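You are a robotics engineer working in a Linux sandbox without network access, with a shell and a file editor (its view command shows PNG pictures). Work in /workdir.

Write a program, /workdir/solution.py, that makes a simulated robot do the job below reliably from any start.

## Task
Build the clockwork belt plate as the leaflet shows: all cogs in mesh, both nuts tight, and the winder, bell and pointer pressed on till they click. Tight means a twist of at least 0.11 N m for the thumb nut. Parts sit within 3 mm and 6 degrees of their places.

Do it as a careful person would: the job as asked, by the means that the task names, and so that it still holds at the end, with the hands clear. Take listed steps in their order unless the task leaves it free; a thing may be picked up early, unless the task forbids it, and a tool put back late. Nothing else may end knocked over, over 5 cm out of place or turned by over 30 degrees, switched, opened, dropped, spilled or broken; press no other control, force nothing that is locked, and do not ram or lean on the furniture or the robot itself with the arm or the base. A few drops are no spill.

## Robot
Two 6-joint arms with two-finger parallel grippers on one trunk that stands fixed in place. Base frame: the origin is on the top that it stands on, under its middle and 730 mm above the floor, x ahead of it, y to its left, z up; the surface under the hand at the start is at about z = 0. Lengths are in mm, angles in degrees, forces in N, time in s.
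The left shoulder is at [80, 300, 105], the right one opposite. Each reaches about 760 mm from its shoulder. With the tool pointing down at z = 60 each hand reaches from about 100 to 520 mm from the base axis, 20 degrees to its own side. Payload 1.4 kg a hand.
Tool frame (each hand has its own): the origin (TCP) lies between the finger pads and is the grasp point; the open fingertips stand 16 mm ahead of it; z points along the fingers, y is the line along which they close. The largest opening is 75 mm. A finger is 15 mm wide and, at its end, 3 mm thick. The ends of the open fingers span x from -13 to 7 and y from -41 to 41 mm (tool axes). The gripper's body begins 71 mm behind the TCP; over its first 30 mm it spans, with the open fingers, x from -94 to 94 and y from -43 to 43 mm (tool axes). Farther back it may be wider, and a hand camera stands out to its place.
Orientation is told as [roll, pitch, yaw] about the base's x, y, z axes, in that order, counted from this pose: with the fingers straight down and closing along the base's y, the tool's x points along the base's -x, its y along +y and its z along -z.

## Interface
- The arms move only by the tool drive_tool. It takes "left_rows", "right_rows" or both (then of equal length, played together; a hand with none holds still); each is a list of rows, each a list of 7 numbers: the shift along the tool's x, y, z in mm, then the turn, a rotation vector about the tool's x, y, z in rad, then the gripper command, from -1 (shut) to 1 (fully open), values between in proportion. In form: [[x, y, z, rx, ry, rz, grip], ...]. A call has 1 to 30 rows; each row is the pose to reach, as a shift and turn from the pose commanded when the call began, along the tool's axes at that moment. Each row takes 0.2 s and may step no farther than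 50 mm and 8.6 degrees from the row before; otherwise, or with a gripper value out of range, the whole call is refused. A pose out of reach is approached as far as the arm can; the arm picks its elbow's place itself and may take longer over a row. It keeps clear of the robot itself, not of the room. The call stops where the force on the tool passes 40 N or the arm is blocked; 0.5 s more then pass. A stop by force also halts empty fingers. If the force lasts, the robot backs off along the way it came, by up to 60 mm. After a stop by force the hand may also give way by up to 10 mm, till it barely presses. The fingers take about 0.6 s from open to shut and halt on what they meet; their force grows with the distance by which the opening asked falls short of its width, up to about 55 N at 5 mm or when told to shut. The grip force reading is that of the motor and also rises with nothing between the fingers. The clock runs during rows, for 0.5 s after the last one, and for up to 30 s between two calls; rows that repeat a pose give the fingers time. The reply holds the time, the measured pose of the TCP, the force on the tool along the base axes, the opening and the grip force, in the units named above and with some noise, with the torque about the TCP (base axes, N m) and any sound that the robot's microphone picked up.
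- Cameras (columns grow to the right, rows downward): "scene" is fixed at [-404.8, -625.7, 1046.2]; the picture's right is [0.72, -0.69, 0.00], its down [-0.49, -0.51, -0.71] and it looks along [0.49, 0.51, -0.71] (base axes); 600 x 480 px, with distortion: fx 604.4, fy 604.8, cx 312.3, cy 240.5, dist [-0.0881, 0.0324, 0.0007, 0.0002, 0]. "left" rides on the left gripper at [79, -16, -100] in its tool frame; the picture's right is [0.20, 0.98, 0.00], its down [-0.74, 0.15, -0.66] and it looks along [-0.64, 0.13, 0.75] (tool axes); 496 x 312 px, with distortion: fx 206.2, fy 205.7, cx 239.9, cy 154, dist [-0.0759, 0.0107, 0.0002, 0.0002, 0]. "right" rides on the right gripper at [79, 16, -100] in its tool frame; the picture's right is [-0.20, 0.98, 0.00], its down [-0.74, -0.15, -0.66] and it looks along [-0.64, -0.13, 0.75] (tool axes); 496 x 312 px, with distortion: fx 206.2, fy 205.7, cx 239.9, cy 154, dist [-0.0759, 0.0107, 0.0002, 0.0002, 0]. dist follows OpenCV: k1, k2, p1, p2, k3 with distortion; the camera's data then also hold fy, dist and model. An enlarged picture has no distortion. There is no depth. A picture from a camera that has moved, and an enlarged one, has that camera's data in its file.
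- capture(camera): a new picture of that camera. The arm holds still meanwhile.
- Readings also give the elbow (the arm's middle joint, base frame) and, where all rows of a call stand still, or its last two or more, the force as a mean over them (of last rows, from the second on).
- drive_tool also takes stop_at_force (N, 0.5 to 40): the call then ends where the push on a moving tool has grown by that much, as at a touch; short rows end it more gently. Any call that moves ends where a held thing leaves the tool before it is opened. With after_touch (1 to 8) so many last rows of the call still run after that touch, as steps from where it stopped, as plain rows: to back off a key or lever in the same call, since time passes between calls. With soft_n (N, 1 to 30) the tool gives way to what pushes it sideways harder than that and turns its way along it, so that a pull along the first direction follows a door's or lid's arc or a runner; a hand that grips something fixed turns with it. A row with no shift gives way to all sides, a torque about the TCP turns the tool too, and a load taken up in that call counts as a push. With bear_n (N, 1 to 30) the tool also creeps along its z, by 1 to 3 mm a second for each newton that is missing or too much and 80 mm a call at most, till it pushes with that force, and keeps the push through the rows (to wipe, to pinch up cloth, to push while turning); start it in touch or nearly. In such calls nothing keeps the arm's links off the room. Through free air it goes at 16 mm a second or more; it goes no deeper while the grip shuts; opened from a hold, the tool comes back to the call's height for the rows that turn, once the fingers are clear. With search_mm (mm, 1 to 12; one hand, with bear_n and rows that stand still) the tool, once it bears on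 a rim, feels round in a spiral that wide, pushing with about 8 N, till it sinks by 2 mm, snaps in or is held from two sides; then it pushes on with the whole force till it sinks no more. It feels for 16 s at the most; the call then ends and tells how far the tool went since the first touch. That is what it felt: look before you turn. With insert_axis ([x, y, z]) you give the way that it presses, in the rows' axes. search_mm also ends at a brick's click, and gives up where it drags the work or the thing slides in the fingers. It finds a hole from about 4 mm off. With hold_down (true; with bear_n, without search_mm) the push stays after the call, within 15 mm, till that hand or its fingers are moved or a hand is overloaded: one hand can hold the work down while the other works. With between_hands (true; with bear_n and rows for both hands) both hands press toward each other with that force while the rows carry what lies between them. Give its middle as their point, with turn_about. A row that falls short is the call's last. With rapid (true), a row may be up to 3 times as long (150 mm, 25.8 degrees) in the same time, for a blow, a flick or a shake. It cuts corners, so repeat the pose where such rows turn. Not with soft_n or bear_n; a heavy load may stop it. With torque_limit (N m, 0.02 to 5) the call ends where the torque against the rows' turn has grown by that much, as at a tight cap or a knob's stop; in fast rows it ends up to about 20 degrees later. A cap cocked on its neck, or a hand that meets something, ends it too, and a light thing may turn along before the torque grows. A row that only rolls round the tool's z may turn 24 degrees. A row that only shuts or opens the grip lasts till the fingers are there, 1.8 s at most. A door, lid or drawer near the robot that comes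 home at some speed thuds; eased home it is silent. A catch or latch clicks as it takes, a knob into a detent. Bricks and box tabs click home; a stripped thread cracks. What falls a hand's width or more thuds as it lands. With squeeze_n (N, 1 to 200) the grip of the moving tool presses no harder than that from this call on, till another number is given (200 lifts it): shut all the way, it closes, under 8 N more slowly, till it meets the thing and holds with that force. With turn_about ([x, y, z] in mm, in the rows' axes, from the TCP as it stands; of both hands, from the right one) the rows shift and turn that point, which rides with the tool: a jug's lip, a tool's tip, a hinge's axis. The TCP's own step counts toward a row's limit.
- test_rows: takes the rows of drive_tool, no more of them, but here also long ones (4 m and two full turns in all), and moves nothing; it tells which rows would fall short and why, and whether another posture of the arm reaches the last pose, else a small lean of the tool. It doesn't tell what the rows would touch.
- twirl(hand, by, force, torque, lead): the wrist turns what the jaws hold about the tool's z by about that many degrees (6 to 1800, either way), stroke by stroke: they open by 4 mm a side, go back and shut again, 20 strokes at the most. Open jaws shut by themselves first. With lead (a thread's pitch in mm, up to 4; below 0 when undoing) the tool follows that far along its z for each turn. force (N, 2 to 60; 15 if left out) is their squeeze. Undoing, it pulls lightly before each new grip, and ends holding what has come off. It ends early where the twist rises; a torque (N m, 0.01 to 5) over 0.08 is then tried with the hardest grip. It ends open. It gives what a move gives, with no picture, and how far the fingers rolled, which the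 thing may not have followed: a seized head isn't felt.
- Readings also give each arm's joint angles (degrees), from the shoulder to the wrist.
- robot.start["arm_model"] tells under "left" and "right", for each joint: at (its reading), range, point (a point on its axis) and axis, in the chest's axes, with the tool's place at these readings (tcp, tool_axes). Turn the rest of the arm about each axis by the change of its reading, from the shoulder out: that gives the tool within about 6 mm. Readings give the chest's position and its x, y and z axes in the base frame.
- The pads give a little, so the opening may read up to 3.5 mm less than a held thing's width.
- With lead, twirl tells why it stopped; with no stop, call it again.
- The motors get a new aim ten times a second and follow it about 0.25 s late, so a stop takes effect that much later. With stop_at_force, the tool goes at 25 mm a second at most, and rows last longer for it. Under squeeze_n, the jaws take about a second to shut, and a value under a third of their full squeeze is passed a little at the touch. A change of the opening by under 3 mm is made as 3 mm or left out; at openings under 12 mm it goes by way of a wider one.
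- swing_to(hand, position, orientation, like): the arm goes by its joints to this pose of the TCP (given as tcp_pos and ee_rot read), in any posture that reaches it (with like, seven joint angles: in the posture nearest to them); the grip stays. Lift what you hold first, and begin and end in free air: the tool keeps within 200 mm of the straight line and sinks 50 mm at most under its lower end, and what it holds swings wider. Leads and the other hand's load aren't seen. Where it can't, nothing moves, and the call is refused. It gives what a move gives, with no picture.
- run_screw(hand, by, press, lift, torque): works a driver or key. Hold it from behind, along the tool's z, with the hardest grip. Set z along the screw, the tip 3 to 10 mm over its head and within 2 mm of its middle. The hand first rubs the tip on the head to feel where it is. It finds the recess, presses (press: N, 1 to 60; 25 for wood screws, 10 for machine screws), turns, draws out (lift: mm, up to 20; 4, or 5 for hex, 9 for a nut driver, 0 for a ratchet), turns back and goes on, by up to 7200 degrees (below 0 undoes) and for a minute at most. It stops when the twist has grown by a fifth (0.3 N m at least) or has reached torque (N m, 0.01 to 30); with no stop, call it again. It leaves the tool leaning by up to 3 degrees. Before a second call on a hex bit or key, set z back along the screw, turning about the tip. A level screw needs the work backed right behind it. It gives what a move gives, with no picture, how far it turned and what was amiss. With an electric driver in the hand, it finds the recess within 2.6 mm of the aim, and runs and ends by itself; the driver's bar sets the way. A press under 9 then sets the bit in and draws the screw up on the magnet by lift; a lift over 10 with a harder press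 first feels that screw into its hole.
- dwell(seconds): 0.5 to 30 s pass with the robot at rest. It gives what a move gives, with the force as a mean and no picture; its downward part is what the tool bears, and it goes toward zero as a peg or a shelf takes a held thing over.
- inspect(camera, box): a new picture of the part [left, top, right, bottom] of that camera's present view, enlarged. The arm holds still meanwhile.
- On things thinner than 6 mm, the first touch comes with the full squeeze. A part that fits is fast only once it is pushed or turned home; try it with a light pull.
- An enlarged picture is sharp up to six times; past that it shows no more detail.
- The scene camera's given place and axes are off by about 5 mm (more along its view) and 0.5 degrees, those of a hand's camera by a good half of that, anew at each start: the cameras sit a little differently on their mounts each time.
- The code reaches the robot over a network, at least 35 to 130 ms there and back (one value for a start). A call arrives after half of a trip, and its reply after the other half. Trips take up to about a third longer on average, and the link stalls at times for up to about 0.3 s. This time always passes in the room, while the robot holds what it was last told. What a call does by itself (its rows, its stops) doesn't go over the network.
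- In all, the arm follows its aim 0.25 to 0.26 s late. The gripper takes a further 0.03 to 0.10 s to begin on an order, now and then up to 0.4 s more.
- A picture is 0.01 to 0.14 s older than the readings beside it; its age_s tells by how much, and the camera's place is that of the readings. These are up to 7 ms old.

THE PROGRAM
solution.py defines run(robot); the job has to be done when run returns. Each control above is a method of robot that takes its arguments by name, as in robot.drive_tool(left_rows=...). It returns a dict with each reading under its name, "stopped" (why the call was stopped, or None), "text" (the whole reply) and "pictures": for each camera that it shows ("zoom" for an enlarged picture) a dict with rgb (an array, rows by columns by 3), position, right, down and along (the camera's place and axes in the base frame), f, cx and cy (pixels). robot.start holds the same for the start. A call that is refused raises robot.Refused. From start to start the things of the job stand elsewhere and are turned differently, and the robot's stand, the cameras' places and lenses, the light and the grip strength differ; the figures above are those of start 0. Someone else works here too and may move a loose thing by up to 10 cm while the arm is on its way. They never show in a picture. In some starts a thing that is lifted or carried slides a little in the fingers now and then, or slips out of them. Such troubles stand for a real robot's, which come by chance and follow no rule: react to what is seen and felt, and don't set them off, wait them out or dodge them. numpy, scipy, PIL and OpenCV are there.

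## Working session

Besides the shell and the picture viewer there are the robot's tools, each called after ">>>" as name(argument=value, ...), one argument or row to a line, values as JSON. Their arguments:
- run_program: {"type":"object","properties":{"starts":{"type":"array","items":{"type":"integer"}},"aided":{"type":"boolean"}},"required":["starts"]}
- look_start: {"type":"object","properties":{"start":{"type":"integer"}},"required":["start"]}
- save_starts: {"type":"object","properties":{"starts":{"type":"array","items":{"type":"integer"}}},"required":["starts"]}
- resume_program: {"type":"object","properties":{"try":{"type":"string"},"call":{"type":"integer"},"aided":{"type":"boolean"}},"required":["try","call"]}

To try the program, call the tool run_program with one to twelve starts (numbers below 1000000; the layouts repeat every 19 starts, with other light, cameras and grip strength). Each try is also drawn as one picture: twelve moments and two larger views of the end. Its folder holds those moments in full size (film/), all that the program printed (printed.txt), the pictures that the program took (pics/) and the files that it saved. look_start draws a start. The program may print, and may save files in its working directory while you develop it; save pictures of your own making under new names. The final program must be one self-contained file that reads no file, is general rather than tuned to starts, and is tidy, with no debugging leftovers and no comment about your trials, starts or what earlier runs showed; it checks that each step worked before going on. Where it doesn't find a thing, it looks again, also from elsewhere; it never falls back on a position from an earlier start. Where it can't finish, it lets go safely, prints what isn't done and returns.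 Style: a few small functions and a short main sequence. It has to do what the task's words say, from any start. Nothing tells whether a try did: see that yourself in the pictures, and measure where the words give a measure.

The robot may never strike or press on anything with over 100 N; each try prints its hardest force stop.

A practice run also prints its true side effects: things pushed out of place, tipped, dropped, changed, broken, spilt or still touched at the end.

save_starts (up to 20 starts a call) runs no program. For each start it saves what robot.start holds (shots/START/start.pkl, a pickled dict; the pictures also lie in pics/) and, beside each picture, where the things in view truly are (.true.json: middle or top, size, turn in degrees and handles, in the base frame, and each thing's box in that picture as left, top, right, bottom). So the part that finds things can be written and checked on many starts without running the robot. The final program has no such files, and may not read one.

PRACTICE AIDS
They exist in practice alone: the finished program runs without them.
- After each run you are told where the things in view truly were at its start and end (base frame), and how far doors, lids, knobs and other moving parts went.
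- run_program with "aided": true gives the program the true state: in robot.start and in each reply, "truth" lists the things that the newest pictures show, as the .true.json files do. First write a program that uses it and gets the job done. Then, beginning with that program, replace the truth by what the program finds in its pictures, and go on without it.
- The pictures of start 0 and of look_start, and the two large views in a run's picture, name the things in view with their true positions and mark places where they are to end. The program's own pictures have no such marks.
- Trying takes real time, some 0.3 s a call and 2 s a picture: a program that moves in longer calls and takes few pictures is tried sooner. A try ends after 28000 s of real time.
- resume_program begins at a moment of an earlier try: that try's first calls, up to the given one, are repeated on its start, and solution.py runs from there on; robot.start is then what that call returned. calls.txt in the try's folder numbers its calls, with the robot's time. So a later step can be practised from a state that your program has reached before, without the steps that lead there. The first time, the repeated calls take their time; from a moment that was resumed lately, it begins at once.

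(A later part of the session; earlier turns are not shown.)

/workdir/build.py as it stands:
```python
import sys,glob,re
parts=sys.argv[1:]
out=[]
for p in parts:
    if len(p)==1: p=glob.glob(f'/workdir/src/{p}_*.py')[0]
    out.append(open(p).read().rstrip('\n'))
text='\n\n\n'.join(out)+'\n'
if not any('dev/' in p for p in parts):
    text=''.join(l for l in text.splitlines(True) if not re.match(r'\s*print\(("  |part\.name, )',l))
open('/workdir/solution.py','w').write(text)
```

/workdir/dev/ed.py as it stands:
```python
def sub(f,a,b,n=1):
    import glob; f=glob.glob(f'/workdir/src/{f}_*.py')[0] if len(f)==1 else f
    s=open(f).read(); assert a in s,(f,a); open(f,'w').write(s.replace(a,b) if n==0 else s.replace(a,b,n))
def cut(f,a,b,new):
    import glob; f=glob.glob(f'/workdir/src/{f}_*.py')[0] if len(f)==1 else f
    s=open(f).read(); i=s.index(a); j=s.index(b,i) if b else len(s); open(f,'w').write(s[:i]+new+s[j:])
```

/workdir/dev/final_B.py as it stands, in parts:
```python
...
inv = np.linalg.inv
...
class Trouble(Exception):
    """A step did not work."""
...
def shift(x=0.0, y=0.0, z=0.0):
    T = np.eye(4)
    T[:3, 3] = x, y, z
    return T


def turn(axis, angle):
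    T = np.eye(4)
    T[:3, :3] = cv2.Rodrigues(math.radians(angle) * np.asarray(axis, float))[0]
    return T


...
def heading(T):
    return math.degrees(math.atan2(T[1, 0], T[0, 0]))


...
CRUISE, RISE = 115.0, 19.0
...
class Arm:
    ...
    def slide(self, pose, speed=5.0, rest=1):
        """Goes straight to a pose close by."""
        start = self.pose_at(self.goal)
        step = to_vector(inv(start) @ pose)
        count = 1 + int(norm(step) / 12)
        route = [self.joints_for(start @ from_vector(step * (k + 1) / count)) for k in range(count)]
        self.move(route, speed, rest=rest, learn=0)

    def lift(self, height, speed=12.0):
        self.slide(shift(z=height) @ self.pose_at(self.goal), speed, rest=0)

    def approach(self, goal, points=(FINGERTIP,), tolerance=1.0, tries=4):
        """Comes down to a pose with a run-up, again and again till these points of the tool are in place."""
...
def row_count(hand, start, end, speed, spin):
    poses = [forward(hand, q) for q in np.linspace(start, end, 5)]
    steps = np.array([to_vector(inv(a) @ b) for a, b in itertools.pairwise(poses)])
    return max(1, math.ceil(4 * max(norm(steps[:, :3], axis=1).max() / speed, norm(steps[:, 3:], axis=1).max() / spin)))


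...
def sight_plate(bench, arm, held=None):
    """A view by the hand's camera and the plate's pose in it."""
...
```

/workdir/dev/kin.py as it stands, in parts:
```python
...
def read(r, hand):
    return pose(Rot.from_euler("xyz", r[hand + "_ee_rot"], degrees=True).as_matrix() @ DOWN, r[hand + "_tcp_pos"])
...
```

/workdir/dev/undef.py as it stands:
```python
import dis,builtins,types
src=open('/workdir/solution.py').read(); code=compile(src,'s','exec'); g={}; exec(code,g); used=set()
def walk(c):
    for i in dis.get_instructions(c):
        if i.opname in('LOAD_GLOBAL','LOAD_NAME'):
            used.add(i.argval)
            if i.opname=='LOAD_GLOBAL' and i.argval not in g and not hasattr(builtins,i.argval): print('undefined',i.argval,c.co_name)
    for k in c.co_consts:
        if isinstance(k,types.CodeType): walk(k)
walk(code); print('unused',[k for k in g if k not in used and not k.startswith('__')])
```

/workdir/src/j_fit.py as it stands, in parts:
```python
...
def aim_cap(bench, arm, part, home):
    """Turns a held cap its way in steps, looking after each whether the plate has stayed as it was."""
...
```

```bash
cd /workdir; cat src/j_fit.py
```

```text
# ---------------------------------------------------------------- fitting

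TIGHT = 0.28  # N m; well over what is asked, as the reading is a rough one
THREAD = 1950.0  # a nut turns a little farther than this before it meets the bar
BEARING = 12.0  # N; keeps the plate from turning along with a nut
# A part that misses its pin is tried at these offsets, along and across the line of sight.
OFFSETS = (0, 0), (0, 0), (1.2, 0), (-1.2, 0), (0, 1.2), (0, -1.2), (0, 0)
# For each cog: its teeth, the cog on the plate that they mesh with, and that one's teeth.
MESHES = {"copper double cog": [(12, "large gold cog", 24)],
          "middle silver cog": [(16, "copper double cog", 20), (16, "gold double cog", 10)],
          "single copper cog": [(20, "gold double cog", 16)],
          "small silver cog": [(12, "single copper cog", 20)]}


def partner_yaw(pin, yaw, teeth, partner_pin, partner_teeth):
    x, y, _ = np.subtract(PINS[partner_pin], PINS[pin])
    bearing = math.degrees(math.atan2(y, x))
    return bearing + 180 + (teeth * (bearing - yaw) - 180) / partner_teeth


def meshing_yaw(bench, part, yaw):
    """The yaw close to this one at which a cog's teeth fall between those of the cogs on the plate."""
    cogs = {other.name: (other.pin, other.yaw) for other in bench.parts}
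    wishes = [(teeth, partner_yaw(*cogs[other], other_teeth, part.pin, teeth))
              for teeth, other, other_teeth in MESHES.get(part.name, ())]
    if part.name == "gold double cog":  # leaves room for the cog that goes between it and the copper one
        between = partner_yaw(*cogs["copper double cog"], 20, "back middle", 16)
        wishes = [(10, partner_yaw("back middle", between, 16, part.pin, 10))]
    if not wishes:
        return yaw
    phase = sum(np.exp(1j * math.radians(teeth * (wish - yaw))) for teeth, wish in wishes)
    return yaw + np.angle(phase, deg=True) / wishes[0][0]


def height_over(arm, pose):
    """How far the held part still is over this pose."""
    return (arm.pose @ arm.grip)[2, 3] - pose[2, 3]


def sink(arm, part, home):
    """Lowers the held part onto its pin from close above, with a light push and, if that is not enough, a wiggle."""
    goal = shift(z=part.drop) @ home @ inv(arm.grip)
    holes = [apply(arm.grip, y * Y) for y in ((-76, 76) if part.kind == "bar" else (0,))]
    arm.approach(shift(z=3.5) @ goal, holes, 0.8, 3)
    arm.slide(shift(z=-3) @ goal, speed=3)
    arm.send([arm.aim] * 4, push=[2, 4, 5, 5])
    if part.drop - height_over(arm, home) < (4 if part.kind == "nut" else 6):
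        ring = [arm.aim + arm.strain(arm.aim, apply(turn(Z, angle), 1.5 * X)) for angle in range(0, 540, 45)]
        arm.send(ring + [arm.aim] * 2, push=5)
    depth = part.drop - height_over(arm, home)
    arm.slide(shift(z=-9 if depth > 4 and part.kind != "nut" else -4) @ goal, speed=3)
    print("  depth", depth, part.drop - height_over(arm, home), (arm.pose @ arm.grip - home)[:2, 3])


def sight_both(bench, arm, part, yaw, felt):
    """Looks at the held part and at the plate; gives the yaw that the part is to have and its home, as seen."""
    before = arm.grip
    sight_held(arm, part, felt)
    _, plate = sight_plate(bench, arm, held=part)
    bench.plate = levelled(plate)
    yaw = meshing_yaw(bench, part, yaw + heading(inv(before) @ arm.grip) * (part.kind == "cog"))
    return yaw, plate @ part.home(yaw)


def has_entered(arm, part, home):
    """Whether the held part, as just seen, is on its pin; that, or its touch on the pin's top, corrects its pose."""
    pose = arm.pose @ arm.grip
    height, miss = onto_pin(arm.eye, part, pose, home)
    depth, rough_depth = part.drop - height, part.drop - height_over(arm, home)
    print("  entry", depth, rough_depth, miss, tilt(inv(home) @ pose))
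    if miss < 1.6 and rough_depth > 2 and depth > {"nut": 3, "bar": 7}.get(part.kind, 5.5) \
            and (part.kind != "bar" or tilt(inv(home) @ pose) < 3):
        arm.grip = inv(arm.pose) @ home @ shift(z=height) @ turn(Z, heading(inv(home) @ pose))
        return True
    if abs(rough_depth) < 4 and part.kind != "bar":
        arm.grip = inv(arm.pose) @ along_sight(arm.eye, pose, 0.7 * (rough_depth - 0.3))
    return False


def thread_on(bench, arm, part, yaw):
    """Carries a held part over its pin and starts it on it; gives its home as the arm sees it."""
    def over(height):
        return shift(z=part.drop + height) @ bench.plate @ part.home(yaw) @ inv(arm.grip)

    yaw = meshing_yaw(bench, part, yaw)
    arm.travel(arm.joints_for(over(7 + RISE)))
    for attempt, offset in enumerate(OFFSETS):
        arm.approach(over(7), tries=1)
        yaw, home = sight_both(bench, arm, part, yaw, felt=0 < attempt < 6)
        sight = unit((home[:3, 3] - arm.eye) * [1, 1, 0])
        sink(arm, part, shift(*offset @ np.array([sight, np.cross(Z, sight)])) @ home)
        yaw, home = sight_both(bench, arm, part, yaw, felt=False)
        if has_entered(arm, part, home):
            part.yaw, part.pose = yaw, bench.plate @ part.home(yaw)
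            return home
        arm.lift(19)
    raise Trouble(f"the {part.name} does not go on its pin")


def seat(arm, part, home):
    """Lowers a part to its seat; a cog that lands on teeth is lifted and turned a little."""
    pitch = 360 / MESHES[part.name][0][0] if part.name in MESHES else 0
    for step in (0, 0.2, -0.2, 0.4, -0.4, 0.1, -0.1, 0.3, -0.3, 0.5) if pitch else (0, 0):
        goal = home @ turn(Z, step * pitch) @ inv(arm.grip)
        if step:
            arm.slide(at(arm.pose_at(arm.goal), goal[:3, 3] + 8.5 * Z), rest=0)
            arm.slide(shift(z=8.5) @ goal, rest=0)
        arm.slide(shift(z=-1.5) @ goal, speed=4)
        print("  seat", step, height_over(arm, home), arm.reply[arm.hand + "_force"])
        if height_over(arm, home) < 3:
            return
    if height_over(arm, home) > 12 and arm.source is not None:
        part.pose = part.yaw = None
        arm.lift(part.drop)
        raise Trouble(f"the {part.name} sticks at the top of its pin")


def aim_cap(bench, arm, part, home):
    """Turns a held cap its way in steps, looking after each whether the plate has stayed as it was."""
    angle = heading(inv(home) @ arm.pose @ arm.grip)
    for rest in np.linspace(angle, 0, 1 + math.ceil(abs(angle) / 16))[1:] if abs(angle) > 8 else ():
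        arm.slide(shift(z=3) @ home @ turn(Z, rest) @ inv(arm.grip), speed=4)
        plate = levelled(sight_plate(bench, arm, held=part)[1])
        part.yaw = heading(inv(plate) @ arm.pose @ arm.grip)
        if abs(heading(inv(bench.plate) @ plate)) > 4:
            bench.plate = plate
            raise Trouble(f"the {part.name} binds on its pin and takes the plate along")


def press(arm, home):
    """Pushes a held cap down, harder and harder; True if it clicks."""
    clicks = arm.clicks
    arm.slide(shift(z=1.5) @ home @ inv(arm.grip), speed=4)
    for force in 8, 14, 18, 22, 26, 29:
        arm.send([arm.aim] * 3, push=[force - 3, force, force])
        print("  press", force, height_over(arm, home), (arm.pose @ arm.grip - home)[:2, 3], heading(inv(home) @ arm.pose @ arm.grip), arm.reply[arm.hand + "_force"])
        if arm.clicks > clicks:
            break
    arm.send([arm.aim] * 3, push=[force * 2 / 3, force / 3, 0])
    return arm.clicks > clicks


def stroke_range(arm, grasp):
    """The longest run of clockwise turns of a grasp about its own axis that the arm can follow."""
    bearing = heading(grasp @ DOWN) - SIDE[arm.hand] * arm.joints_for(grasp)[5]
    poses = [at(turn(Z, bearing + angle), grasp[:3, 3]) @ DOWN for angle in range(112, -113, -7)]
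    runs = itertools.groupby(poses, key=lambda pose: slack(arm.joints_for(pose)) > 1.2)
    return max((list(run) for fine, run in runs if fine), key=len, default=[grasp])


def over_nut(plate, part):
    """The grasp for turning a nut, with the fingertips well clear of the bar."""
    return plate @ part.home(0) @ shift(z=23 + max(0, THREAD - part.turned) / 720) @ DOWN


def driver(bench, part):
    """The arm that has the longest and easiest stroke at a nut."""
    def merit(arm):
        poses = stroke_range(arm, over_nut(bench.plate, part))
        return sum(min(slack(arm.joints_for(pose)) - 2, 1) for pose in poses) - 3 * arm.parked - 2 * min(arm.stops, 3)

    return max(bench.arms, key=merit)


def twist(arm):
    """The clockwise torque that the hand puts on what it holds."""
    return arm.reply[arm.hand + "_torque"][2]


def tighten(arm):
    """Turns on in small steps for as long as the nut resists; True once it is tight."""
    for _ in range(15):
        last, q = twist(arm), arm.joints_for(arm.pose_at(arm.goal) @ turn(Z, 4))
        if slack(q) < 1:
            return False
        arm.move([q], rest=2, learn=0, push=BEARING)
        print("  twist", twist(arm), arm.aim - arm.q, arm.q[5])
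        if min(last, twist(arm)) > TIGHT or twist(arm) < 0.1:
            break
    return min(last, twist(arm)) > TIGHT


def stroke(arm, poses, pace):
    """Turns a held nut through these poses of the tool, bearing down on it; True if it meets a resistance."""
    route = [q for q in map(arm.joints_for, poses[::-pace][::-1]) if (arm.q[5] - q[5]) * SIDE[arm.hand] > 4]
    arm.send([arm.aim], push=BEARING)
    try:
        if route:
            arm.move(route, spin=23, learn=0, push=BEARING, torque_limit=TIGHT + 0.04)
        return twist(arm) > 0.13
    except Stopped:
        arm.send([arm.aim], push=BEARING)
        return True


def regrip(bench, arm, part, rise):
    """Lets go of a nut, turns back and takes it anew, that much higher up; gives the poses of the next stroke."""
    arm.set_opening(part.hold.width + 3 * SPARE)
    way_back = stroke_range(arm, over_nut(bench.plate, part))[::3][::-1]
    arm.move([arm.joints_for(shift(z=4) @ pose) for pose in way_back], spin=23, learn=0)
    _, plate = sight_plate(bench, arm)
    bench.plate = levelled(plate)
    poses = stroke_range(arm, shift(z=rise) @ over_nut(plate, part))
    arm.approach(poses[0], tolerance=1.8, tries=2)
    close_on(arm, part.hold.width, plate @ part.home(0))
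    return [shift(*(arm.pose - poses[0])[:3, 3]) @ pose for pose in poses]


def screw_down(bench, arm, part):
    """Runs a held nut down its post, stroke by stroke; True once it is tight. One early resistance is only a snag."""
    poses, snagged = stroke_range(arm, arm.pose), False
    for _ in range(40):
        first = arm.q[5]
        resists = stroke(arm, poses, 2 if part.turned < THREAD - 100 and not snagged else 1)
        tight = resists and (snagged or part.turned + abs(arm.q[5] - first) > THREAD) and tighten(arm)
        part.turned, snagged = part.turned + abs(arm.q[5] - first), resists
        print("  stroke", first, arm.q[5], part.turned, twist(arm), resists)
        arm.send([arm.aim])
        if tight:
            return True
        poses = regrip(bench, arm, part, 1.5 * snagged)
    return False


def final_yaw(part):
    """The way that a part on its pin is to point."""
    return {"bar": 0, "pointer": -90, "winder": 180 * round(part.yaw / 180)}.get(part.kind, part.yaw)


def take_on_pin(bench, part):
    """Grips a part from above that sits on its pin; gives the arm and the part's home as that arm sees it."""
    errand = Errand(bench, part, [bench.plate @ part.home(final_yaw(part))], 10)
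    arm = driver(bench, part) if part.kind == "nut" else errand.best_arm(part.pose)[1]
    error = grab(bench, arm, errand, sight_on_pin)
    return arm, shift(*part.pose[:2, 3], part.seat + error) @ turn(Z, heading(bench.plate) + final_yaw(part))


def can_finish(bench, arm, part):
    """Whether the grip that brought a part to its pin serves to make it fast; not for caps that must point a way."""
    if part.kind == "nut":
        return tilt(arm.grip) > 176 and arm is driver(bench, part)
    return part.kind not in ("winder", "pointer") and tilt(arm.grip) > 140


def fit(bench, part):
    """Brings a part to its pin, or takes it anew there, and makes it fast; then looks whether it is home."""
    if part.on_pin:
        square = True
        arm, home = take_on_pin(bench, part)
        if part.kind in ("winder", "pointer"):
            aim_cap(bench, arm, part, home)
    else:
        arm, yaw = fetch(bench, part)
        home = thread_on(bench, arm, part, yaw)
        square = can_finish(bench, arm, part)
    if square and part.kind == "nut":
        part.fast |= screw_down(bench, arm, part)
    elif square and part.kind in CAPS:
        part.fast |= press(arm, home)
    elif square:
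        seat(arm, part, home)
    part.yaw = heading(inv(bench.plate) @ arm.pose @ arm.grip)
    let_go(arm, part.drop + 10)
    confirm(bench, part, [arm])
    if not part.fitted and (square or not part.on_pin):
        raise Trouble(f"the {part.name} has not gone home")
```

```bash
cd /workdir; cat src/i_skill.py src/k_main.py; diff -r src src_old10; cat dev/t_drv.py; cat dev/ed.py
```

```text
# ---------------------------------------------------------------- looking closely

def outline_points(part, pose, margin=4.0):
    points = part.shape.edges[:, :3]
    return apply(pose, (points[::5, None] + corners([-margin] * 3, [margin] * 3) * 0.6).reshape(-1, 3))


def look_round(bench, spot):
    """Takes a hand's camera to one look down at a spot after the other, the easiest first; yields the arm."""
    columns, options = bench.columns(None), []
    for arm, yaw in itertools.product(bench.arms, (0, 55, -55, 100, -100)):
        x, y, _ = spot - arm_base(arm.hand)
        q = arm.raised(shift(*spot[:2]) @ turn(Z, math.degrees(math.atan2(y, x)) + yaw) @ DOWN)
        cost = effort(bench, arm, columns, arm.pose_at(q), 0, 75) + 0.01 * math.hypot(x, y) + 4 * arm.parked
        options.append((cost, q, arm))
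    for cost, q, arm in sorted(options, key=lambda option: option[0]):
        if cost < math.inf and body_gap(q) > 12:
            take_over(bench, arm)
            arm.opening = 75.0
            try:
                arm.travel(q)
            except Stopped:
                continue
            yield arm


def cover_known(bench, arm, view, part):
    """Takes the fingers and the known things out of the search for a part; one that has strayed may be on the plate."""
    for side in 1, -1:
        cover(view, arm.pose, np.array([(x, side * (37.5 + y), z) for z, back, thickness in FINGER
                                        for x in (back, 7) for y in (0, thickness)]))
    if not part.strayed:
        cover(view, bench.plate, bench.landmarks().edges)
    for other in bench.parts:
        if other.on_pin and (other.kind, other.radius) == (part.kind, part.radius):
            cover(view, bench.plate @ other.home(other.yaw), other.shape.edges)
        elif not other.on_pin and other.pose is not None and view.grain(other.pose[:3, 3]) > 0.1:
            cover(view, other.pose, other.shape.edges)


def sweep(bench, part):
    """Looks for a part with the hands' cameras, first where it was last or where the scene camera sees worst."""
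    last = [spot * [1, 1, 0] for name, spot in bench.missed if name == part.name][:1]
    spots = last + [apply(bench.board, spot) for spot in grid(*SEARCH_AREA, 135)]
    for spot in sorted(spots, key=lambda spot: norm(spot - (last[0] if last else arm_base("left")))):
        for arm in itertools.islice(look_round(bench, spot), 1):
            view = arm.look(spot + corners([-130, -130, 0], [130, 130, 30]), 0.5)
            cover_known(bench, arm, view, part)
            search(bench, view, [other for other in bench.parts if other.pose is None and not other.on_pin],
                   [spot + near for near in grid([-130, -130], [130, 130], 90)])
        if part.pose is not None:
            return


def sight_loose(bench, arm, part):
    """Looks closely at a loose part and notes its pose; gives by how much the arm sees it too high."""
    view, finds = arm.look(outline_points(part, part.pose, 20), 0.3), []
    for candidate in part, *twins(part, bench.parts):
        pose, share = find_part(view, candidate, bench, [centre(part, part.pose)], 22, [3, 3, 6, 2, 2, 10])
        if share > SURE and abs(afloat(bench, candidate, pose)) < 15:
            finds.append((share - 0.02 * abs(afloat(bench, candidate, pose)), candidate, pose))
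    _, found, pose = max(finds, key=lambda find: find[0], default=(0, None, None))
    if found is not part:
        bench.forget(part)
        if found:
            part.pose, found.pose = found.pose, pose
        raise Trouble(f"the {part.name} is not where it was")
    if part.radius < 30:
        pose = refine(arm.look(outline_points(part, pose), 0.15), part.shape, pose, [2, 2, 2, 2, 2, 5])
    pose = levelled(pose, pose[2, 3]) if tilt(pose) < 5 else pose
    error = afloat(bench, part, pose)
    bench.note(part, shift(z=-error) @ pose)
    print("  loose", pose[:3, 3], error)
    return error


def sight_held(arm, part, felt=False):
    """Sees anew how a part sits in the hand; its distance from the camera stays if that has been felt."""
    expected = arm.pose @ arm.grip
    view = arm.look(outline_points(part, expected), 0.3 if part.kind == "bar" else max(0.12, part.radius / 120))
    guesses = [at(turn(arm.pose[:3, 1], pitch) @ expected, expected[:3, 3]) for pitch in (-9, 0, 9)]
    pose, share = find_near(view, part, guesses, 8, (3, 3, 3, 4, 4, 15), part.kind in ("cog", "bar"))
    same = refine(view, part.shape, expected, (0.4, 0.4, 0.4, 0.7, 0.7, 5), (0.6, 0.5))
    same_share = agreement(view, part.shape, same).mean()
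    if max(share, same_share) < SURE - 0.1:
        raise Trouble(f"the {part.name} is not seen in the hand")
    if same_share > share - 0.15:  # a small part looks much alike from other distances
        pose = same
    ray = unit(expected[:3, 3] - view.eye)
    arm.grip = inv(arm.pose) @ shift(*felt * ray * (ray @ (expected - pose)[:3, 3])) @ pose


def sight_on_pin(bench, arm, part):
    """Looks at a part on its pin and notes its pose; gives by how much the arm sees it too high."""
    view, plate = sight_plate(bench, arm)
    bench.plate, home = levelled(plate), plate @ part.home(part.yaw)
    screen(view, bench.landmarks(part), plate)
    guesses = [shift(z=height) @ home for height in np.arange(0, part.drop, 4)]
    pose, share = find_near(view, part, guesses, 3, (0.7, 0.7, 3, 1, 1, 15), part.period > 0)
    height, miss = onto_pin(view.eye, part, pose, home)
    print("  check", share, height, miss, tilt(inv(home) @ pose), heading(inv(plate) @ pose))
    if share < SURE - 0.1 or miss > 2.2 or height < -4:
        raise Trouble(f"the {part.name} is not seen on its pin")
    part.yaw = heading(inv(plate) @ pose)
    part.pose = levelled(plate @ part.home(part.yaw), part.seat + height)
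    return home[2, 3] - part.seat


def confirm(bench, part, arms=()):
    """Looks whether a part is home, from where these arms stand and then from other sides; or takes it for lost."""
    for arm in itertools.chain(arms, itertools.islice(look_round(bench, part.pose[:3, 3]), 3)):
        with contextlib.suppress(Trouble):
            sight_on_pin(bench, arm, part)
            part.fitted = part.pose[2, 3] < part.seat + (4 if part.kind in CAPS else 3) and not part.needs_force
            return
    part.fitted = part.fast
    if not part.fitted and not bench.plate_lost:
        bench.missed.insert(0, (part.name, part.pose[:3, 3]))
        part.pose, part.yaw, part.strayed = None, None, True


# ---------------------------------------------------------------- picking and putting

def close_on(arm, width, pose):
    """Shuts the fingers on a part that is at this pose."""
    grip = inv(arm.pose) @ pose
    arm.set_opening(0)
    if abs(arm.width + 1.5 - width) > 3.5:
        arm.set_opening(width + 2 * SPARE)
        raise Trouble("the fingers missed the part")
    grip[1, 3] = 0
    arm.grip = grip


def grab(bench, arm, errand, sight):
    """Looks at the errand's part from just over it and takes it; gives by how much the arm sees it too high."""
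    take_over(bench, arm)
    part = errand.part
    for attempt in range(4):
        _, grasp, width = errand.grasp(arm, part.pose)
        if grasp is None:
            raise Trouble(f"there is no way to take the {part.name}")
        hover = arm.raised(grasp, grasp[2, 3] + 35)
        if attempt == 3 or attempt and abs(hover - arm.q).max() < 17:
            break
        arm.opening = 75.0
        arm.travel(hover)
        error = sight(bench, arm, part)
    arm.opening = width + 2 * SPARE
    arm.approach(shift(z=error) @ grasp, tolerance=1.2)
    errand.planned = errand.target(arm, inv(grasp) @ part.pose, width)[1]
    close_on(arm, width, shift(z=error) @ part.pose)
    return error


def pick(bench, arm, errand):
    grab(bench, arm, errand, sight_loose)
    arm.source, errand.part.pose = arm.pose, None
    arm.lift(20)
    sight_held(arm, errand.part)


def let_go(arm, height=25):
    arm.set_opening(arm.width + 8.5)
    arm.grip = arm.source = None
    arm.lift(height)


def put_down(arm, part, goal):
    """Sets the held part down with the tool at this pose."""
    arm.travel(arm.joints_for(shift(z=20) @ goal))
    arm.slide(shift(z=-6) @ goal)
    part.pose = goal @ arm.grip
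    let_go(arm)


def fetch(bench, part):
    """Takes a part in a way that suits its pin, by way of another place if need be; gives the arm and the yaw."""
    for _ in range(4):
        errand = mounting(bench, part)
        cost, arm = errand.best_arm(part.pose)
        print(part.name, part.pose[:3, 3], arm.hand, cost)
        if cost < 29:
            pick(bench, arm, errand)
            return arm, heading(inv(bench.plate) @ errand.destination(arm))
        arm, errand = plan_relay(bench, part)
        pick(bench, arm, errand)
        put_down(arm, part, errand.destination(arm) @ inv(arm.grip))
    raise Trouble(f"the {part.name} stays out of reach")
# ---------------------------------------------------------------- the job

TRIES = 20


def locate(bench, part):
    if bench.plate_lost or part.pose is None and not part.strayed and len(bench.missed) < 3:
        survey(bench)
    if part.pose is None:
        sweep(bench, part)
    if part.pose is None:
        part.strayed = True
        bench.missed.clear()
        raise Trouble(f"the {part.name} is not found")
    twin = next((other for other in bench.parts if other.name == part.name and other is not part), part)
    if twin.pose is not None and not twin.on_pin and twin.pose[1, 3] > part.pose[1, 3]:  # left goes to the left post
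        part.pose, twin.pose, part.strayed, twin.strayed = twin.pose, part.pose, twin.strayed, part.strayed


def note_loss(bench, arm, part):
    """Notes that a part has left the hand; if that was over its pin, it may be on it."""
    spot, home = (arm.pose @ arm.grip)[:3, 3], bench.plate @ part.home(0)
    bench.missed.insert(0, (part.name, spot))
    if norm((spot - home[:3, 3])[:2]) < 8:
        part.pose, part.yaw = home, heading(inv(bench.plate) @ arm.pose @ arm.grip)


def free_hands(bench, part):
    """Puts back what a hand still holds, unless it is on its pin, and lifts the open hands."""
    for arm in bench.arms:
        if arm.grip is not None and not part.on_pin:
            part.strayed = True
            arm.set_opening(0)
            put_down(arm, part, arm.source) if arm.width > 2 else note_loss(bench, arm, part)
        if not arm.parked:
            arm.grip = arm.source = None
            arm.set_opening(max(arm.opening, arm.width + 8.5))
            arm.move([arm.raised(arm.pose)], speed=15)


def install(bench, part):
    """Fits a part; after a setback it frees the hands, looks how things stand and goes on from there."""
    in_doubt = False
    while not part.fitted:
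        try:
            if in_doubt:
                free_hands(bench, part)
                if part.on_pin:
                    confirm(bench, part)
            else:
                locate(bench, part)
                fit(bench, part)
            in_doubt = False
        except (Trouble, bench.robot.Refused) as trouble:
            print(f"Setback: {trouble}.")
            part.setbacks, in_doubt = part.setbacks + 1, True
            if part.setbacks == TRIES:
                raise Trouble(f"the {part.name} could not be fitted") from trouble
            if part.setbacks % 4 == 0 and part.pose is not None and not part.on_pin:
                bench.forget(part)
    bench.missed.clear()
    for arm in bench.arms:
        arm.stops = 0


def prepare(bench):
    """Finds the things and lets each arm learn its errors while the plate is bare; what fails here is tried anew."""
    with contextlib.suppress(Trouble):
        survey(bench)
        for arm in bench.arms:
            with contextlib.suppress(Trouble):
                take_over(bench, arm)


def withdraw(bench, part):
    """Lets go and takes the hands away."""
    with contextlib.suppress(Trouble, bench.robot.Refused):
        free_hands(bench, part)
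    for arm in bench.arms:
        with contextlib.suppress(Trouble, bench.robot.Refused):
            arm.park()


def report(parts):
    for part in parts:
        if not part.fitted:
            print(f"Not done: the {part.name} is not fitted.")
        elif abs(part.yaw - final_yaw(part)) > 6:
            print(f"Not done: the {part.name} seems to sit askew.")
    print(f"{sum(part.fitted for part in parts)} of {len(parts)} parts are fitted.")


def run(robot):
    bench = Bench(robot)
    prepare(bench)
    try:
        for part in bench.parts:
            install(bench, part)
    except Trouble as trouble:
        print(f"Giving up: {trouble}.")
    withdraw(bench, part)
    report(bench.parts)
diff -r src/e_arm.py src_old10/e_arm.py
127,129c127
<         count = row_count(self.hand, self.command, commands[0], *np.array([48, 8.3]) * (1 + 2 * options.get("rapid", 0)))
<         commands = np.vstack([np.linspace(self.command, commands[0], 1 + count)[1:], commands[1:]])
<         for first in range(0, len(commands), 30):
---
>         for first in range(0, len(aims), 30):
diff -r src/j_fit.py src_old10/j_fit.py
118,129d117
< def aim_cap(bench, arm, part, home):
<     """Turns a held cap its way in steps, looking after each whether the plate has stayed as it was."""
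<     angle = heading(inv(home) @ arm.pose @ arm.grip)
<     for rest in np.linspace(angle, 0, 1 + math.ceil(abs(angle) / 16))[1:] if abs(angle) > 8 else ():
<         arm.slide(shift(z=3) @ home @ turn(Z, rest) @ inv(arm.grip), speed=4)
<         plate = levelled(sight_plate(bench, arm, held=part)[1])
<         part.yaw = heading(inv(plate) @ arm.pose @ arm.grip)
<         if abs(heading(inv(bench.plate) @ plate)) > 4:
<             bench.plate = plate
<             raise Trouble(f"the {part.name} binds on its pin and takes the plate along")
< 
< 
131c119
<     """Pushes a held cap down, harder and harder; True if it clicks."""
---
>     """Turns a cap its way and pushes it down, harder and harder; True if it clicks."""
250,251d237
<         if part.kind in ("winder", "pointer"):
<             aim_cap(bench, arm, part, home)
exec(open('/workdir/dev/lib.py').read())
def ls(path):
    st=pickle.load(open(path,'rb'))
    b=Bench.__new__(Bench); b.robot,b.parts,b.plate,b.arms=None,leaflet(),st['plate'],[]; b.__dict__.update(st['extra'])
    for p,t in zip(b.parts,st['parts']): p.pose,p.yaw,p.fast,p.fitted=t
    for d in st['arms']:
        a=Arm.__new__(Arm); a.__dict__.update(d); a.stops=d.get('stops',0); b.arms.append(a)
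    return b
for r in sorted(glob.glob('/workdir/runs/032_*')):
  for i in (10,11):
    try: b=ls(r+f'/state{i}.pkl')
    except FileNotFoundError: continue
    p=b.parts[i]; t=time.time()
    L=[len(stroke_range(a,over_nut(b.plate,p))) for a in b.arms]
    e=mounting(b,p); c,a=e.best_arm(p.pose) if p.pose is not None else (0,None)
    print(r[-3:],i,b.plate[:2,3],L,[x.parked for x in b.arms],'driver',driver(b,p).hand,'fetch',a and a.hand,round(c,1),round(time.time()-t,1))
  try: b=ls(r+'/state14.pkl')
  except FileNotFoundError: continue
  p=b.parts[14]; p.yaw=-90; p.pose=b.plate@p.home(-90)
  e=Errand(b,p,[p.pose],10); print('   pointer',[round(e.grasp(a,p.pose)[0],1) for a in b.arms])
def sub(f,a,b,n=1):
    import glob; f=glob.glob(f'/workdir/src/{f}_*.py')[0] if len(f)==1 else f
    s=open(f).read(); assert a in s,(f,a); open(f,'w').write(s.replace(a,b) if n==0 else s.replace(a,b,n))
def cut(f,a,b,new):
    import glob; f=glob.glob(f'/workdir/src/{f}_*.py')[0] if len(f)==1 else f
    s=open(f).read(); i=s.index(a); j=s.index(b,i) if b else len(s); open(f,'w').write(s[:i]+new+s[j:])
```

```bash
cd /workdir; cat src/g_bench.py; ls runs | tail -30; nproc; uptime
```

```text
# ---------------------------------------------------------------- the bench

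SEARCH_AREA = np.array([-290, -400]), np.array([235, 400])  # round the plate


class Bench:
    """The arms, the plate and the parts, as far as they are known."""

    def __init__(self, robot):
        self.robot, self.parts = robot, leaflet()
        self.scene = camera_pose(robot.start["pictures"]["scene"])
        self.plate = self.board = None  # the board's things are told from the plate's first pose
        self.plate_lost = True
        self.missed = []  # (name, spot) for each part that a close look did not find
        self.arms = [Arm(robot, hand) for hand in SIDE]

    def note(self, part, pose):
        """Notes where a loose part is; whatever else was noted there was a mistake."""
        for other in self.parts:
            if other.pose is not None and not other.on_pin and norm((other.pose - pose)[:2, 3]) < 12:
                other.pose = None
        part.pose = pose

    def forget(self, part):
        """Drops a loose part's pose, as it isn't borne out."""
        self.missed.append((part.name, part.pose[:3, 3]))
        part.pose = None

    def landmarks(self, without=None):
        """The plate's shape with the parts that are on it; of a cog only the hub, as it may turn."""
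        shape = plate_shape()
        for part in self.parts:
            if part.fitted:
                edges = part.shape.edges
                edges = edges[norm(edges[:, :2], axis=1) < 8.1] if part.kind == "cog" else edges
                shape += Shape([edges], part.solids).placed(part.home(part.yaw))
            elif part.on_pin and part is not without:
                shape += Shape([], [(*solid[:4], False) for solid in part.solids]).placed(part.home(part.yaw))
        return shape

    def columns(self, without):
        """Upright cylinders (x, y, radius, top) round everything but one part."""
        rows = [(*apply(self.board, np.array([x, y, 0]))[:2], radius, top) for x, y, radius, top in FIXTURES]
        bodies = plate_shape().placed(self.plate).bodies
        for part in self.parts:
            pose = self.plate @ part.home(part.yaw) if part.on_pin else part.pose
            if part is not without and pose is not None:
                bodies += Shape([], part.solids).placed(pose).bodies
        for frame, r0, r1, height, _ in bodies:
            middle, level, radius = apply(frame, height / 2 * Z), abs(frame[2, 2]), max(r0, r1)
            slant = math.sqrt(max(0, 1 - level ** 2))
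            rows.append((*middle[:2], radius + slant * height / 2, middle[2] + level * height / 2 + slant * radius))
        return np.array(rows)


def scene_view(bench, frame, low, high, zoom):
    return photograph(bench.robot, "scene", bench.scene, apply(frame, corners([*low, 0], [*high, 50])), zoom)


def first_plate(bench):
    """The plate's pose, by the scene camera, whose own pose is set right by it, or else by a hand's camera."""
    shape, doubt, area = plate_shape(), [10, 10, 10, 0.5, 0.5, 3], ([160, -440], [460, 440])
    guesses, yaws = [shift(*spot) for spot in grid([220, -330], [400, 330], 95)], range(-12, 13, 2)
    seen = levelled(find_plate(scene_view(bench, np.eye(4), *area, 3), shape, guesses, 50, yaws, doubt)[0])
    seen, share = find_plate(scene_view(bench, seen, [-80, -130], [80, 130], 5), shape, [seen], 30, [-2, 0, 2], doubt)
    if share > SURE - 0.15:
        bench.scene = levelled(seen) @ inv(seen) @ bench.scene
        return levelled(seen)
    for arm, y in itertools.product(bench.arms, (230, 80)):
        arm.travel(arm.raised(shift(280, y * SIDE[arm.hand], 170) @ DOWN))
        view = arm.look(corners([*area[0], 0], [*area[1], 0]), 0.5)
        arm.park()
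        seen, share = regain_plate(view, shape, find_plate(view, shape, guesses, 50, yaws, doubt)[0])
        if share > SURE - 0.1:
            return levelled(along_sight(view.eye, seen, -seen[2, 3]))
    raise Trouble("the plate is not found")


def follow_plate(bench, view, shape):
    """Finds the plate anew if it has been moved."""
    doubt = [10, 10, 0.5, 0.1, 0.1, 3]
    if find_plate(view, shape, [bench.plate], 10, [-2, 0, 2], doubt)[1] < SURE - 0.15:
        for reach, angle in [(130, 30), (180, 180)][:1 + bench.plate_lost]:
            guesses = [bench.plate @ shift(*spot) for spot in grid([-reach, -reach], [reach, reach], 90)]
            seen, share = find_plate(view, shape, guesses, 50, range(-angle, angle + 1, 2), doubt)
            if share > SURE - 0.1:
                bench.plate = levelled(seen)
                break
    bench.plate_lost = False


def survey(bench):
    """Finds the plate and the loose parts with the scene camera, the arms swung aside."""
    for arm in bench.arms:
        arm.park()
    if bench.plate is None:
        bench.plate = bench.board = first_plate(bench)
    view, shape = scene_view(bench, bench.board, *SEARCH_AREA, 5), bench.landmarks()
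    follow_plate(bench, view, shape)
    cover(view, bench.plate, shape.edges)
    search(bench, view, [part for part in bench.parts if not (part.on_pin or part.strayed)],
           [apply(bench.board, spot) for spot in grid(*SEARCH_AREA, 90)])


def twins(part, parts):
    """A double cog looks much like the single one of its size."""
    return [other for other in parts if other is not part and not other.on_pin
            and other.kind == "cog" == part.kind and other.radius == part.radius]


def search(bench, view, parts, spots):
    """Looks for the parts in a view, those with most edges first, and notes where they are."""
    waiting, doubt = sorted(parts, key=lambda part: -len(part.shape.edges)), [3, 3, 1, 3, 3, 10]
    while waiting:
        part = waiting.pop(0)
        last = [] if part.pose is None else [centre(part, part.pose)]
        pose, share = find_part(view, part, bench, last, 12, doubt)
        if share < SURE + 0.1:
            pose, share = find_part(view, part, bench, spots, 48, doubt)
        if share < SURE:
            continue
        options = [(share, part, pose)]
        for twin in twins(part, waiting):
            twin_pose, twin_share = find_part(view, twin, bench, [centre(part, pose)], 14, doubt)
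            options.append((twin_share, twin, twin_pose))
        _, found, pose = max(options, key=lambda option: option[0])
        cover(view, pose, found.shape.edges)
        if sum(name == found.name and norm(spot - pose[:3, 3]) < 12 for name, spot in bench.missed) > 1:
            waiting.insert(0, part)
            continue
        bench.note(found, pose)
        if found is not part:
            waiting[waiting.index(found)] = part


def screen(view, shape, pose):
    """Tells a view what a thing at this pose hides."""
    solid = shape.placed(inv(view.pose) @ pose)
    view.screens.append(lambda points: solid.hides(points, np.zeros(3)))


def sight_plate(bench, arm, held=None):
    """A view by the hand's camera and the plate's pose in it."""
    shape = bench.landmarks(held)
    view = arm.look(apply(bench.plate, shape.edges[:, :3]), 0.33)
    if held:
        screen(view, Shape([], held.solids), arm.pose @ arm.grip)
    pose, share = find_plate(view, shape, [bench.plate], 7, [0], [3, 3, 3, 0.5, 0.5, 0.7])
    if share < SURE - 0.05:
        pose, share = clearest(view, shape, [pose, regain_plate(view, shape, bench.plate)[0]])
    bench.plate_lost = share < SURE - 0.2
    if bench.plate_lost:
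        raise Trouble("the plate is not seen")
    return view, pose


def sight_fingers(arm):
    shape = finger_outline(arm.width)
    view = arm.look(apply(arm.pose, shape.edges[:, :3]), 0.18)
    view.screens.clear()
    plane = facing(view, apply(arm.pose, FINGERTIP))
    guesses = [shift(*step * plane[:3, 2]) @ arm.pose for step in range(-12, 13, 3)]
    poses = [refine(view, shape, pose, [4, 4, 4, 0.2, 0.2, 0.2], (1.6, 1, 0.6, 0.4, 0.3))
             for pose in best_matches(match_poses(view, plane, 11, shape, guesses, 0.4), 3)]
    pose, share = clearest(view, shape, poses)
    if share > arm.fingers[0]:
        arm.fingers = share, apply(inv(view.pose) @ pose, FINGERTIP)


def calibrate(bench, arm):
    """Looks at the plate and at the fingers from several postures, to learn the arm's errors."""
    offset = (bench.plate[:3, 3] + [15, 0, 0] - arm_base(arm.hand)) * [1, 1, 0]
    bearing = math.degrees(math.atan2(offset[1], offset[0]))
    spot = shift(*arm_base(arm.hand)[:2], CRUISE - 10) @ turn(Z, bearing) @ shift(min(norm(offset), 430))
    arm.opening = 56.0
    for x, y, yaw, lean in (-30, 0, 0, 8), (0, -20, 50, 5), (0, 20, -50, 5), (10, 0, 15, 30), (-60, 0, -15, 0):
        q = arm.raised(spot @ shift(x, y) @ turn(Y, -lean) @ turn(Z, yaw) @ DOWN, 0)
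        arm.move([q]) if arm.plate_sightings else arm.travel(q)
        with contextlib.suppress(Trouble):
            view, seen = sight_plate(bench, arm)
            if agreement(view, bench.landmarks(), seen).mean() > SURE - 0.05:
                arm.plate_sightings.append((arm.q, bench.plate @ inv(seen) @ view.pose))
        if arm.fingers[0] < 0.85:
            sight_fingers(arm)
        arm.fit_errors()
    if len(arm.plate_sightings) < 3:
        arm.plate_sightings.clear()
        raise Trouble(f"the {arm.hand} camera does not find the plate")
    bench.plate_lost = False


def take_over(bench, arm):
    """Clears the bench for this arm."""
    for other in bench.arms:
        if other is not arm:
            other.park()
    if not arm.plate_sightings:
        calibrate(bench, arm)
038_start135
038_start147
038_start148
038_start149
039_start124
040_start124
041_start131
041_start132
041_start133
041_start136
041_start137
041_start138
041_start139
041_start141
041_start143
041_start145
041_start146
041_start153
042_start140
042_start142
042_start144
042_start150
042_start151
042_start152
042_start154
042_start160
042_start165
042_start166
042_start167
042_start168
2
 05:36:16 up 9 min,  0 users,  load average: 0.07, 0.23, 0.13
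```

```bash
cd /workdir; grep -n "def regain_plate" -A14 src/f_find.py; grep -n "SPARE =" src/*.py; grep -n "needs_force" -B1 -A3 src/d_kit.py
python3 - <<'E'
exec(open('dev/ed.py').read())
sub('e','''        count = row_count(self.hand, self.command, commands[0], *np.array([48, 8.3]) * (1 + 2 * options.get("rapid", 0)))
''','''        stride = 3 if options.get("rapid") else 1
        count = row_count(self.hand, self.command, commands[0], 48 * stride, 8.3 * stride)
''')
cut('j','def aim_cap','def press','''def aim_cap(bench, arm, part, home):
    """Turns a held cap its way in steps, with a look after each; a step that takes the plate along is taken back."""
    angle = heading(inv(home) @ arm.pose @ arm.grip)
    angles = np.linspace(angle, 0, 1 + math.ceil(abs(angle) / 16)) if abs(angle) > 8 else ()
    for before, after in itertools.pairwise(angles):
        arm.slide(shift(z=3) @ home @ turn(Z, after) @ inv(arm.grip), speed=4)
        _, plate = sight_plate(bench, arm, held=part)
        part.yaw = heading(inv(plate) @ arm.pose @ arm.grip)
        if abs(heading(inv(bench.plate) @ plate)) > 4:
            arm.slide(shift(z=3) @ home @ turn(Z, before) @ inv(arm.grip), speed=4)
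            raise Trouble(f"the {part.name} binds on its pin and takes the plate along")


''')
sub('i','''    arm.approach(shift(z=error) @ grasp, tolerance=1.2)
''','''    arm.approach(shift(z=error) @ grasp, tolerance=1.2)
    if (arm.pose - grasp)[2, 3] - error > (7.5 if part.kind == "nut" else 9):
        arm.lift(RISE)
        raise Trouble(f"the fingers do not get down to the {part.name}")
''')
E
python3 build.py src/*.py; awk 'length>120' solution.py; python3 dev/undef.py; wc -l solution.py; diff solution.py dev/final_B.py; ls runs/041_start131 runs/042_start152
```

```text
48:def regain_plate(view, shape, guess):
49-    """The same for a hand's camera whose own pose is far off."""
50-    guesses = [along_sight(view.eye, guess, rise) for rise in (-11, 0, 11)]
51-    searches = [(guess, guess @ shift(z=30))] + [(pose, facing(view, apply(pose, 30 * Z))) for pose in guesses]
52-    poses = []
53-    for pose, plane in searches:
54-        turned = [pose @ turn(Z, yaw) for yaw in range(-8, 9, 2)]
55-        poses += best_matches(match_poses(view, plane, 45, shape, turned, 1), 2)
56-    doubt = [10, 10, 10, 4, 4, 4]
57-    return clearest(view, shape, [refine(view, shape, pose, doubt, (4, 4, 3, 3) + PLATE_REACHES) for pose in poses])
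58-
59-
60-def resting_poses(part, bench, spot, reach, sight):
61-    """The ways a part may rest near a spot: flat, across the board's edge, or as it fell."""
62-    offset = apply(inv(bench.board), spot)[:2] - BOARD_MIDDLE
src/h_plan.py:4:SPARE = 6.0  # between each open finger and the part that it comes down to
53-    @property
54:    def needs_force(self):
55-        return self.kind in (*CAPS, "nut") and not self.fast
56-
57-    @functools.cached_property
unused ['run']
1909 solution.py
697,700c697
<         stride = 3 if options.get("rapid") else 1
<         count = row_count(self.hand, self.command, commands[0], 48 * stride, 8.3 * stride)
<         commands = np.vstack([np.linspace(self.command, commands[0], 1 + count)[1:], commands[1:]])
<         for first in range(0, len(commands), 30):
---
>         for first in range(0, len(aims), 30):
1502,1504d1498
<     if (arm.pose - grasp)[2, 3] - error > (7.5 if part.kind == "nut" else 9):
<         arm.lift(RISE)
<         raise Trouble(f"the fingers do not get down to the {part.name}")
1659,1671d1652
< def aim_cap(bench, arm, part, home):
<     """Turns a held cap its way in steps, with a look after each; a step that takes the plate along is taken back."""
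<     angle = heading(inv(home) @ arm.pose @ arm.grip)
<     angles = np.linspace(angle, 0, 1 + math.ceil(abs(angle) / 16)) if abs(angle) > 8 else ()
<     for before, after in itertools.pairwise(angles):
<         arm.slide(shift(z=3) @ home @ turn(Z, after) @ inv(arm.grip), speed=4)
<         _, plate = sight_plate(bench, arm, held=part)
<         part.yaw = heading(inv(plate) @ arm.pose @ arm.grip)
<         if abs(heading(inv(bench.plate) @ plate)) > 4:
<             arm.slide(shift(z=3) @ home @ turn(Z, before) @ inv(arm.grip), speed=4)
<             raise Trouble(f"the {part.name} binds on its pin and takes the plate along")
< 
< 
1673c1654
<     """Pushes a held cap down, harder and harder; True if it clicks."""
---
>     """Turns a cap its way and pushes it down, harder and harder; True if it clicks."""
1789,1790d1769
<         if part.kind in ("winder", "pointer"):
<             aim_cap(bench, arm, part, home)
runs/041_start131:
calls.txt
film.png
log.txt
mosaic.pkl
printed.txt
solution.py
state00.pkl
state01.pkl
state02.pkl
state03.pkl
state04.pkl
state05.pkl
state06.pkl
state07.pkl
state08.pkl
state09.pkl
state10.pkl
state11.pkl
state12.pkl
state13.pkl
state14.pkl
state15.pkl
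v001_plate.jpg
v002_plate.jpg
v003_plate.jpg
v004_plate.jpg
v005_regain.jpg
v006_plate.jpg
v007_plate.jpg
v008_plate.jpg
v009_plate.jpg
v010_plate.jpg
v011_regain.jpg
v012_plate.jpg
v013_plate.jpg
v014_plate.jpg
v015_plate.jpg
v016_loose_cream_collar.jpg
v016_loose_cream_collar.pkl
v017_held_cream_collar.jpg
v017_held_cream_collar.pkl
v018_held_cream_collar.jpg
v018_held_cream_collar.pkl
v019_plate.jpg
v020_held_cream_collar.jpg
v020_held_cream_collar.pkl
v021_plate.jpg
v022_plate.jpg
v023_pin_cream_collar.jpg
v023_pin_cream_collar.pkl
v024_loose_large_gold_cog.jpg
v024_loose_large_gold_cog.pkl
v025_held_large_gold_cog.jpg
v025_held_large_gold_cog.pkl
v026_held_large_gold_cog.jpg
v026_held_large_gold_cog.pkl
v027_plate.jpg
v028_held_large_gold_cog.jpg
v028_held_large_gold_cog.pkl
v029_plate.jpg
v030_plate.jpg
v031_pin_large_gold_cog.jpg
v031_pin_large_gold_cog.pkl
v032_loose_copper_double_cog.jpg
v032_loose_copper_double_cog.pkl
v033_loose_single_copper_cog.jpg
v033_loose_single_copper_cog.pkl
v034_held_copper_double_cog.jpg
v034_held_copper_double_cog.pkl
v035_held_copper_double_cog.jpg
v035_held_copper_double_cog.pkl
v036_plate.jpg
v037_held_copper_double_cog.jpg
v037_held_copper_double_cog.pkl
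v038_plate.jpg
v039_plate.jpg
v040_pin_copper_double_cog.jpg
v040_pin_copper_double_cog.pkl
v041_loose_gold_double_cog.jpg
v041_loose_gold_double_cog.pkl
v042_loose_middle_silver_cog.jpg
v042_loose_middle_silver_cog.pkl
v043_held_gold_double_cog.jpg
v043_held_gold_double_cog.pkl
v044_held_gold_double_cog.jpg
v044_held_gold_double_cog.pkl
v045_plate.jpg
v046_held_gold_double_cog.jpg
v046_held_gold_double_cog.pkl
v047_plate.jpg
v048_plate.jpg
v049_pin_gold_double_cog.jpg
v049_pin_gold_double_cog.pkl
v050_loose_middle_silver_cog.jpg
v050_loose_middle_silver_cog.pkl
v051_held_middle_silver_cog.jpg
v051_held_middle_silver_cog.pkl
v052_held_middle_silver_cog.jpg
v052_held_middle_silver_cog.pkl
v053_plate.jpg
v054_held_middle_silver_cog.jpg
v054_held_middle_silver_cog.pkl
v055_plate.jpg
v056_plate.jpg
v057_pin_middle_silver_cog.jpg
v057_pin_middle_silver_cog.pkl
v058_loose_single_copper_cog.jpg
v058_loose_single_copper_cog.pkl
v059_held_single_copper_cog.jpg
v059_held_single_copper_cog.pkl
v060_held_single_copper_cog.jpg
v060_held_single_copper_cog.pkl
v061_plate.jpg
v062_held_single_copper_cog.jpg
v062_held_single_copper_cog.pkl
v063_plate.jpg
v064_plate.jpg
v065_pin_single_copper_cog.jpg
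v065_pin_single_copper_cog.pkl
v066_loose_small_silver_cog.jpg
v066_loose_small_silver_cog.pkl
v067_held_small_silver_cog.jpg
v067_held_small_silver_cog.pkl
v068_held_small_silver_cog.jpg
v068_held_small_silver_cog.pkl
v069_plate.jpg
v070_held_small_silver_cog.jpg
v070_held_small_silver_cog.pkl
v071_plate.jpg
v072_plate.jpg
v073_pin_small_silver_cog.jpg
v073_pin_small_silver_cog.pkl
v074_loose_black_pillar.jpg
v074_loose_black_pillar.pkl
v075_held_black_pillar.jpg
v075_held_black_pillar.pkl
v076_held_black_pillar.jpg
v076_held_black_pillar.pkl
v077_plate.jpg
v078_held_black_pillar.jpg
v078_held_black_pillar.pkl
v079_plate.jpg
v080_plate.jpg
v081_pin_black_pillar.jpg
v081_pin_black_pillar.pkl
v082_loose_black_pillar.jpg
v082_loose_black_pillar.pkl
v083_held_black_pillar.jpg
v083_held_black_pillar.pkl
v084_held_black_pillar.jpg
v084_held_black_pillar.pkl
v085_plate.jpg
v086_held_black_pillar.jpg
v086_held_black_pillar.pkl
v087_plate.jpg
v088_held_black_pillar.jpg
v088_held_black_pillar.pkl
v089_plate.jpg
v090_held_black_pillar.jpg
v090_held_black_pillar.pkl
v091_plate.jpg
v092_plate.jpg
v093_pin_black_pillar.jpg
v093_pin_black_pillar.pkl
v094_loose_bridge_bar.jpg
v094_loose_bridge_bar.pkl
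v095_held_bridge_bar.jpg
v095_held_bridge_bar.pkl
v096_held_bridge_bar.jpg
v096_held_bridge_bar.pkl
v097_plate.jpg
v098_held_bridge_bar.jpg
v098_held_bridge_bar.pkl
v099_plate.jpg
v100_plate.jpg
v101_pin_bridge_bar.jpg
v101_pin_bridge_bar.pkl
v102_loose_thumb_nut.jpg
v102_loose_thumb_nut.pkl
v103_held_thumb_nut.jpg
v103_held_thumb_nut.pkl
v104_held_thumb_nut.jpg
v104_held_thumb_nut.pkl
v105_plate.jpg
v106_held_thumb_nut.jpg
v106_held_thumb_nut.pkl
v107_plate.jpg
v108_plate.jpg
v109_plate.jpg
v110_plate.jpg
v111_plate.jpg
v112_plate.jpg
v113_plate.jpg
v114_plate.jpg
v115_plate.jpg
v116_plate.jpg
v117_plate.jpg
v118_plate.jpg
v119_pin_thumb_nut.jpg
v119_pin_thumb_nut.pkl
v120_loose_thumb_nut.jpg
v120_loose_thumb_nut.pkl
v121_held_thumb_nut.jpg
v121_held_thumb_nut.pkl
v122_held_thumb_nut.jpg
v122_held_thumb_nut.pkl
v123_plate.jpg
v124_held_thumb_nut.jpg
v124_held_thumb_nut.pkl
v125_plate.jpg
v126_plate.jpg
v127_plate.jpg
v128_plate.jpg
v129_plate.jpg
v130_plate.jpg
v131_plate.jpg
v132_plate.jpg
v133_plate.jpg
v134_plate.jpg
v135_plate.jpg
v136_plate.jpg
v137_pin_thumb_nut.jpg
v137_pin_thumb_nut.pkl
v138_loose_butterfly_winder.jpg
v138_loose_butterfly_winder.pkl
v139_held_butterfly_winder.jpg
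v139_held_butterfly_winder.pkl
v140_loose_butterfly_winder.jpg
v140_loose_butterfly_winder.pkl
v141_held_butterfly_winder.jpg
v141_held_butterfly_winder.pkl
v142_held_butterfly_winder.jpg
v142_held_butterfly_winder.pkl
v143_plate.jpg
v144_held_butterfly_winder.jpg
v144_held_butterfly_winder.pkl
v145_plate.jpg
v146_plate.jpg
v147_pin_butterfly_winder.jpg
v147_pin_butterfly_winder.pkl
v148_plate.jpg
v149_pin_butterfly_winder.jpg
v149_pin_butterfly_winder.pkl
v150_plate.jpg
v151_pin_butterfly_winder.jpg
v151_pin_butterfly_winder.pkl
v152_loose_silver_bell.jpg
v152_loose_silver_bell.pkl
v153_held_silver_bell.jpg
v153_held_silver_bell.pkl
v154_held_silver_bell.jpg
v154_held_silver_bell.pkl
v155_plate.jpg
v156_held_silver_bell.jpg
v156_held_silver_bell.pkl
v157_plate.jpg
v158_plate.jpg
v159_pin_silver_bell.jpg
v159_pin_silver_bell.pkl
v160_loose_red_pointer.jpg
v160_loose_red_pointer.pkl
v161_held_red_pointer.jpg
v161_held_red_pointer.pkl
v162_held_red_pointer.jpg
v162_held_red_pointer.pkl
v163_plate.jpg
v164_regain.jpg
v165_held_red_pointer.jpg
v165_held_red_pointer.pkl
v166_plate.jpg
v167_plate.jpg
v168_pin_red_pointer.jpg
v168_pin_red_pointer.pkl
v169_plate.jpg
v170_pin_red_pointer.jpg
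v170_pin_red_pointer.pkl
v171_plate.jpg
v172_pin_red_pointer.jpg
v172_pin_red_pointer.pkl

runs/042_start152:
calls.txt
film.png
printed.txt
solution.py
```

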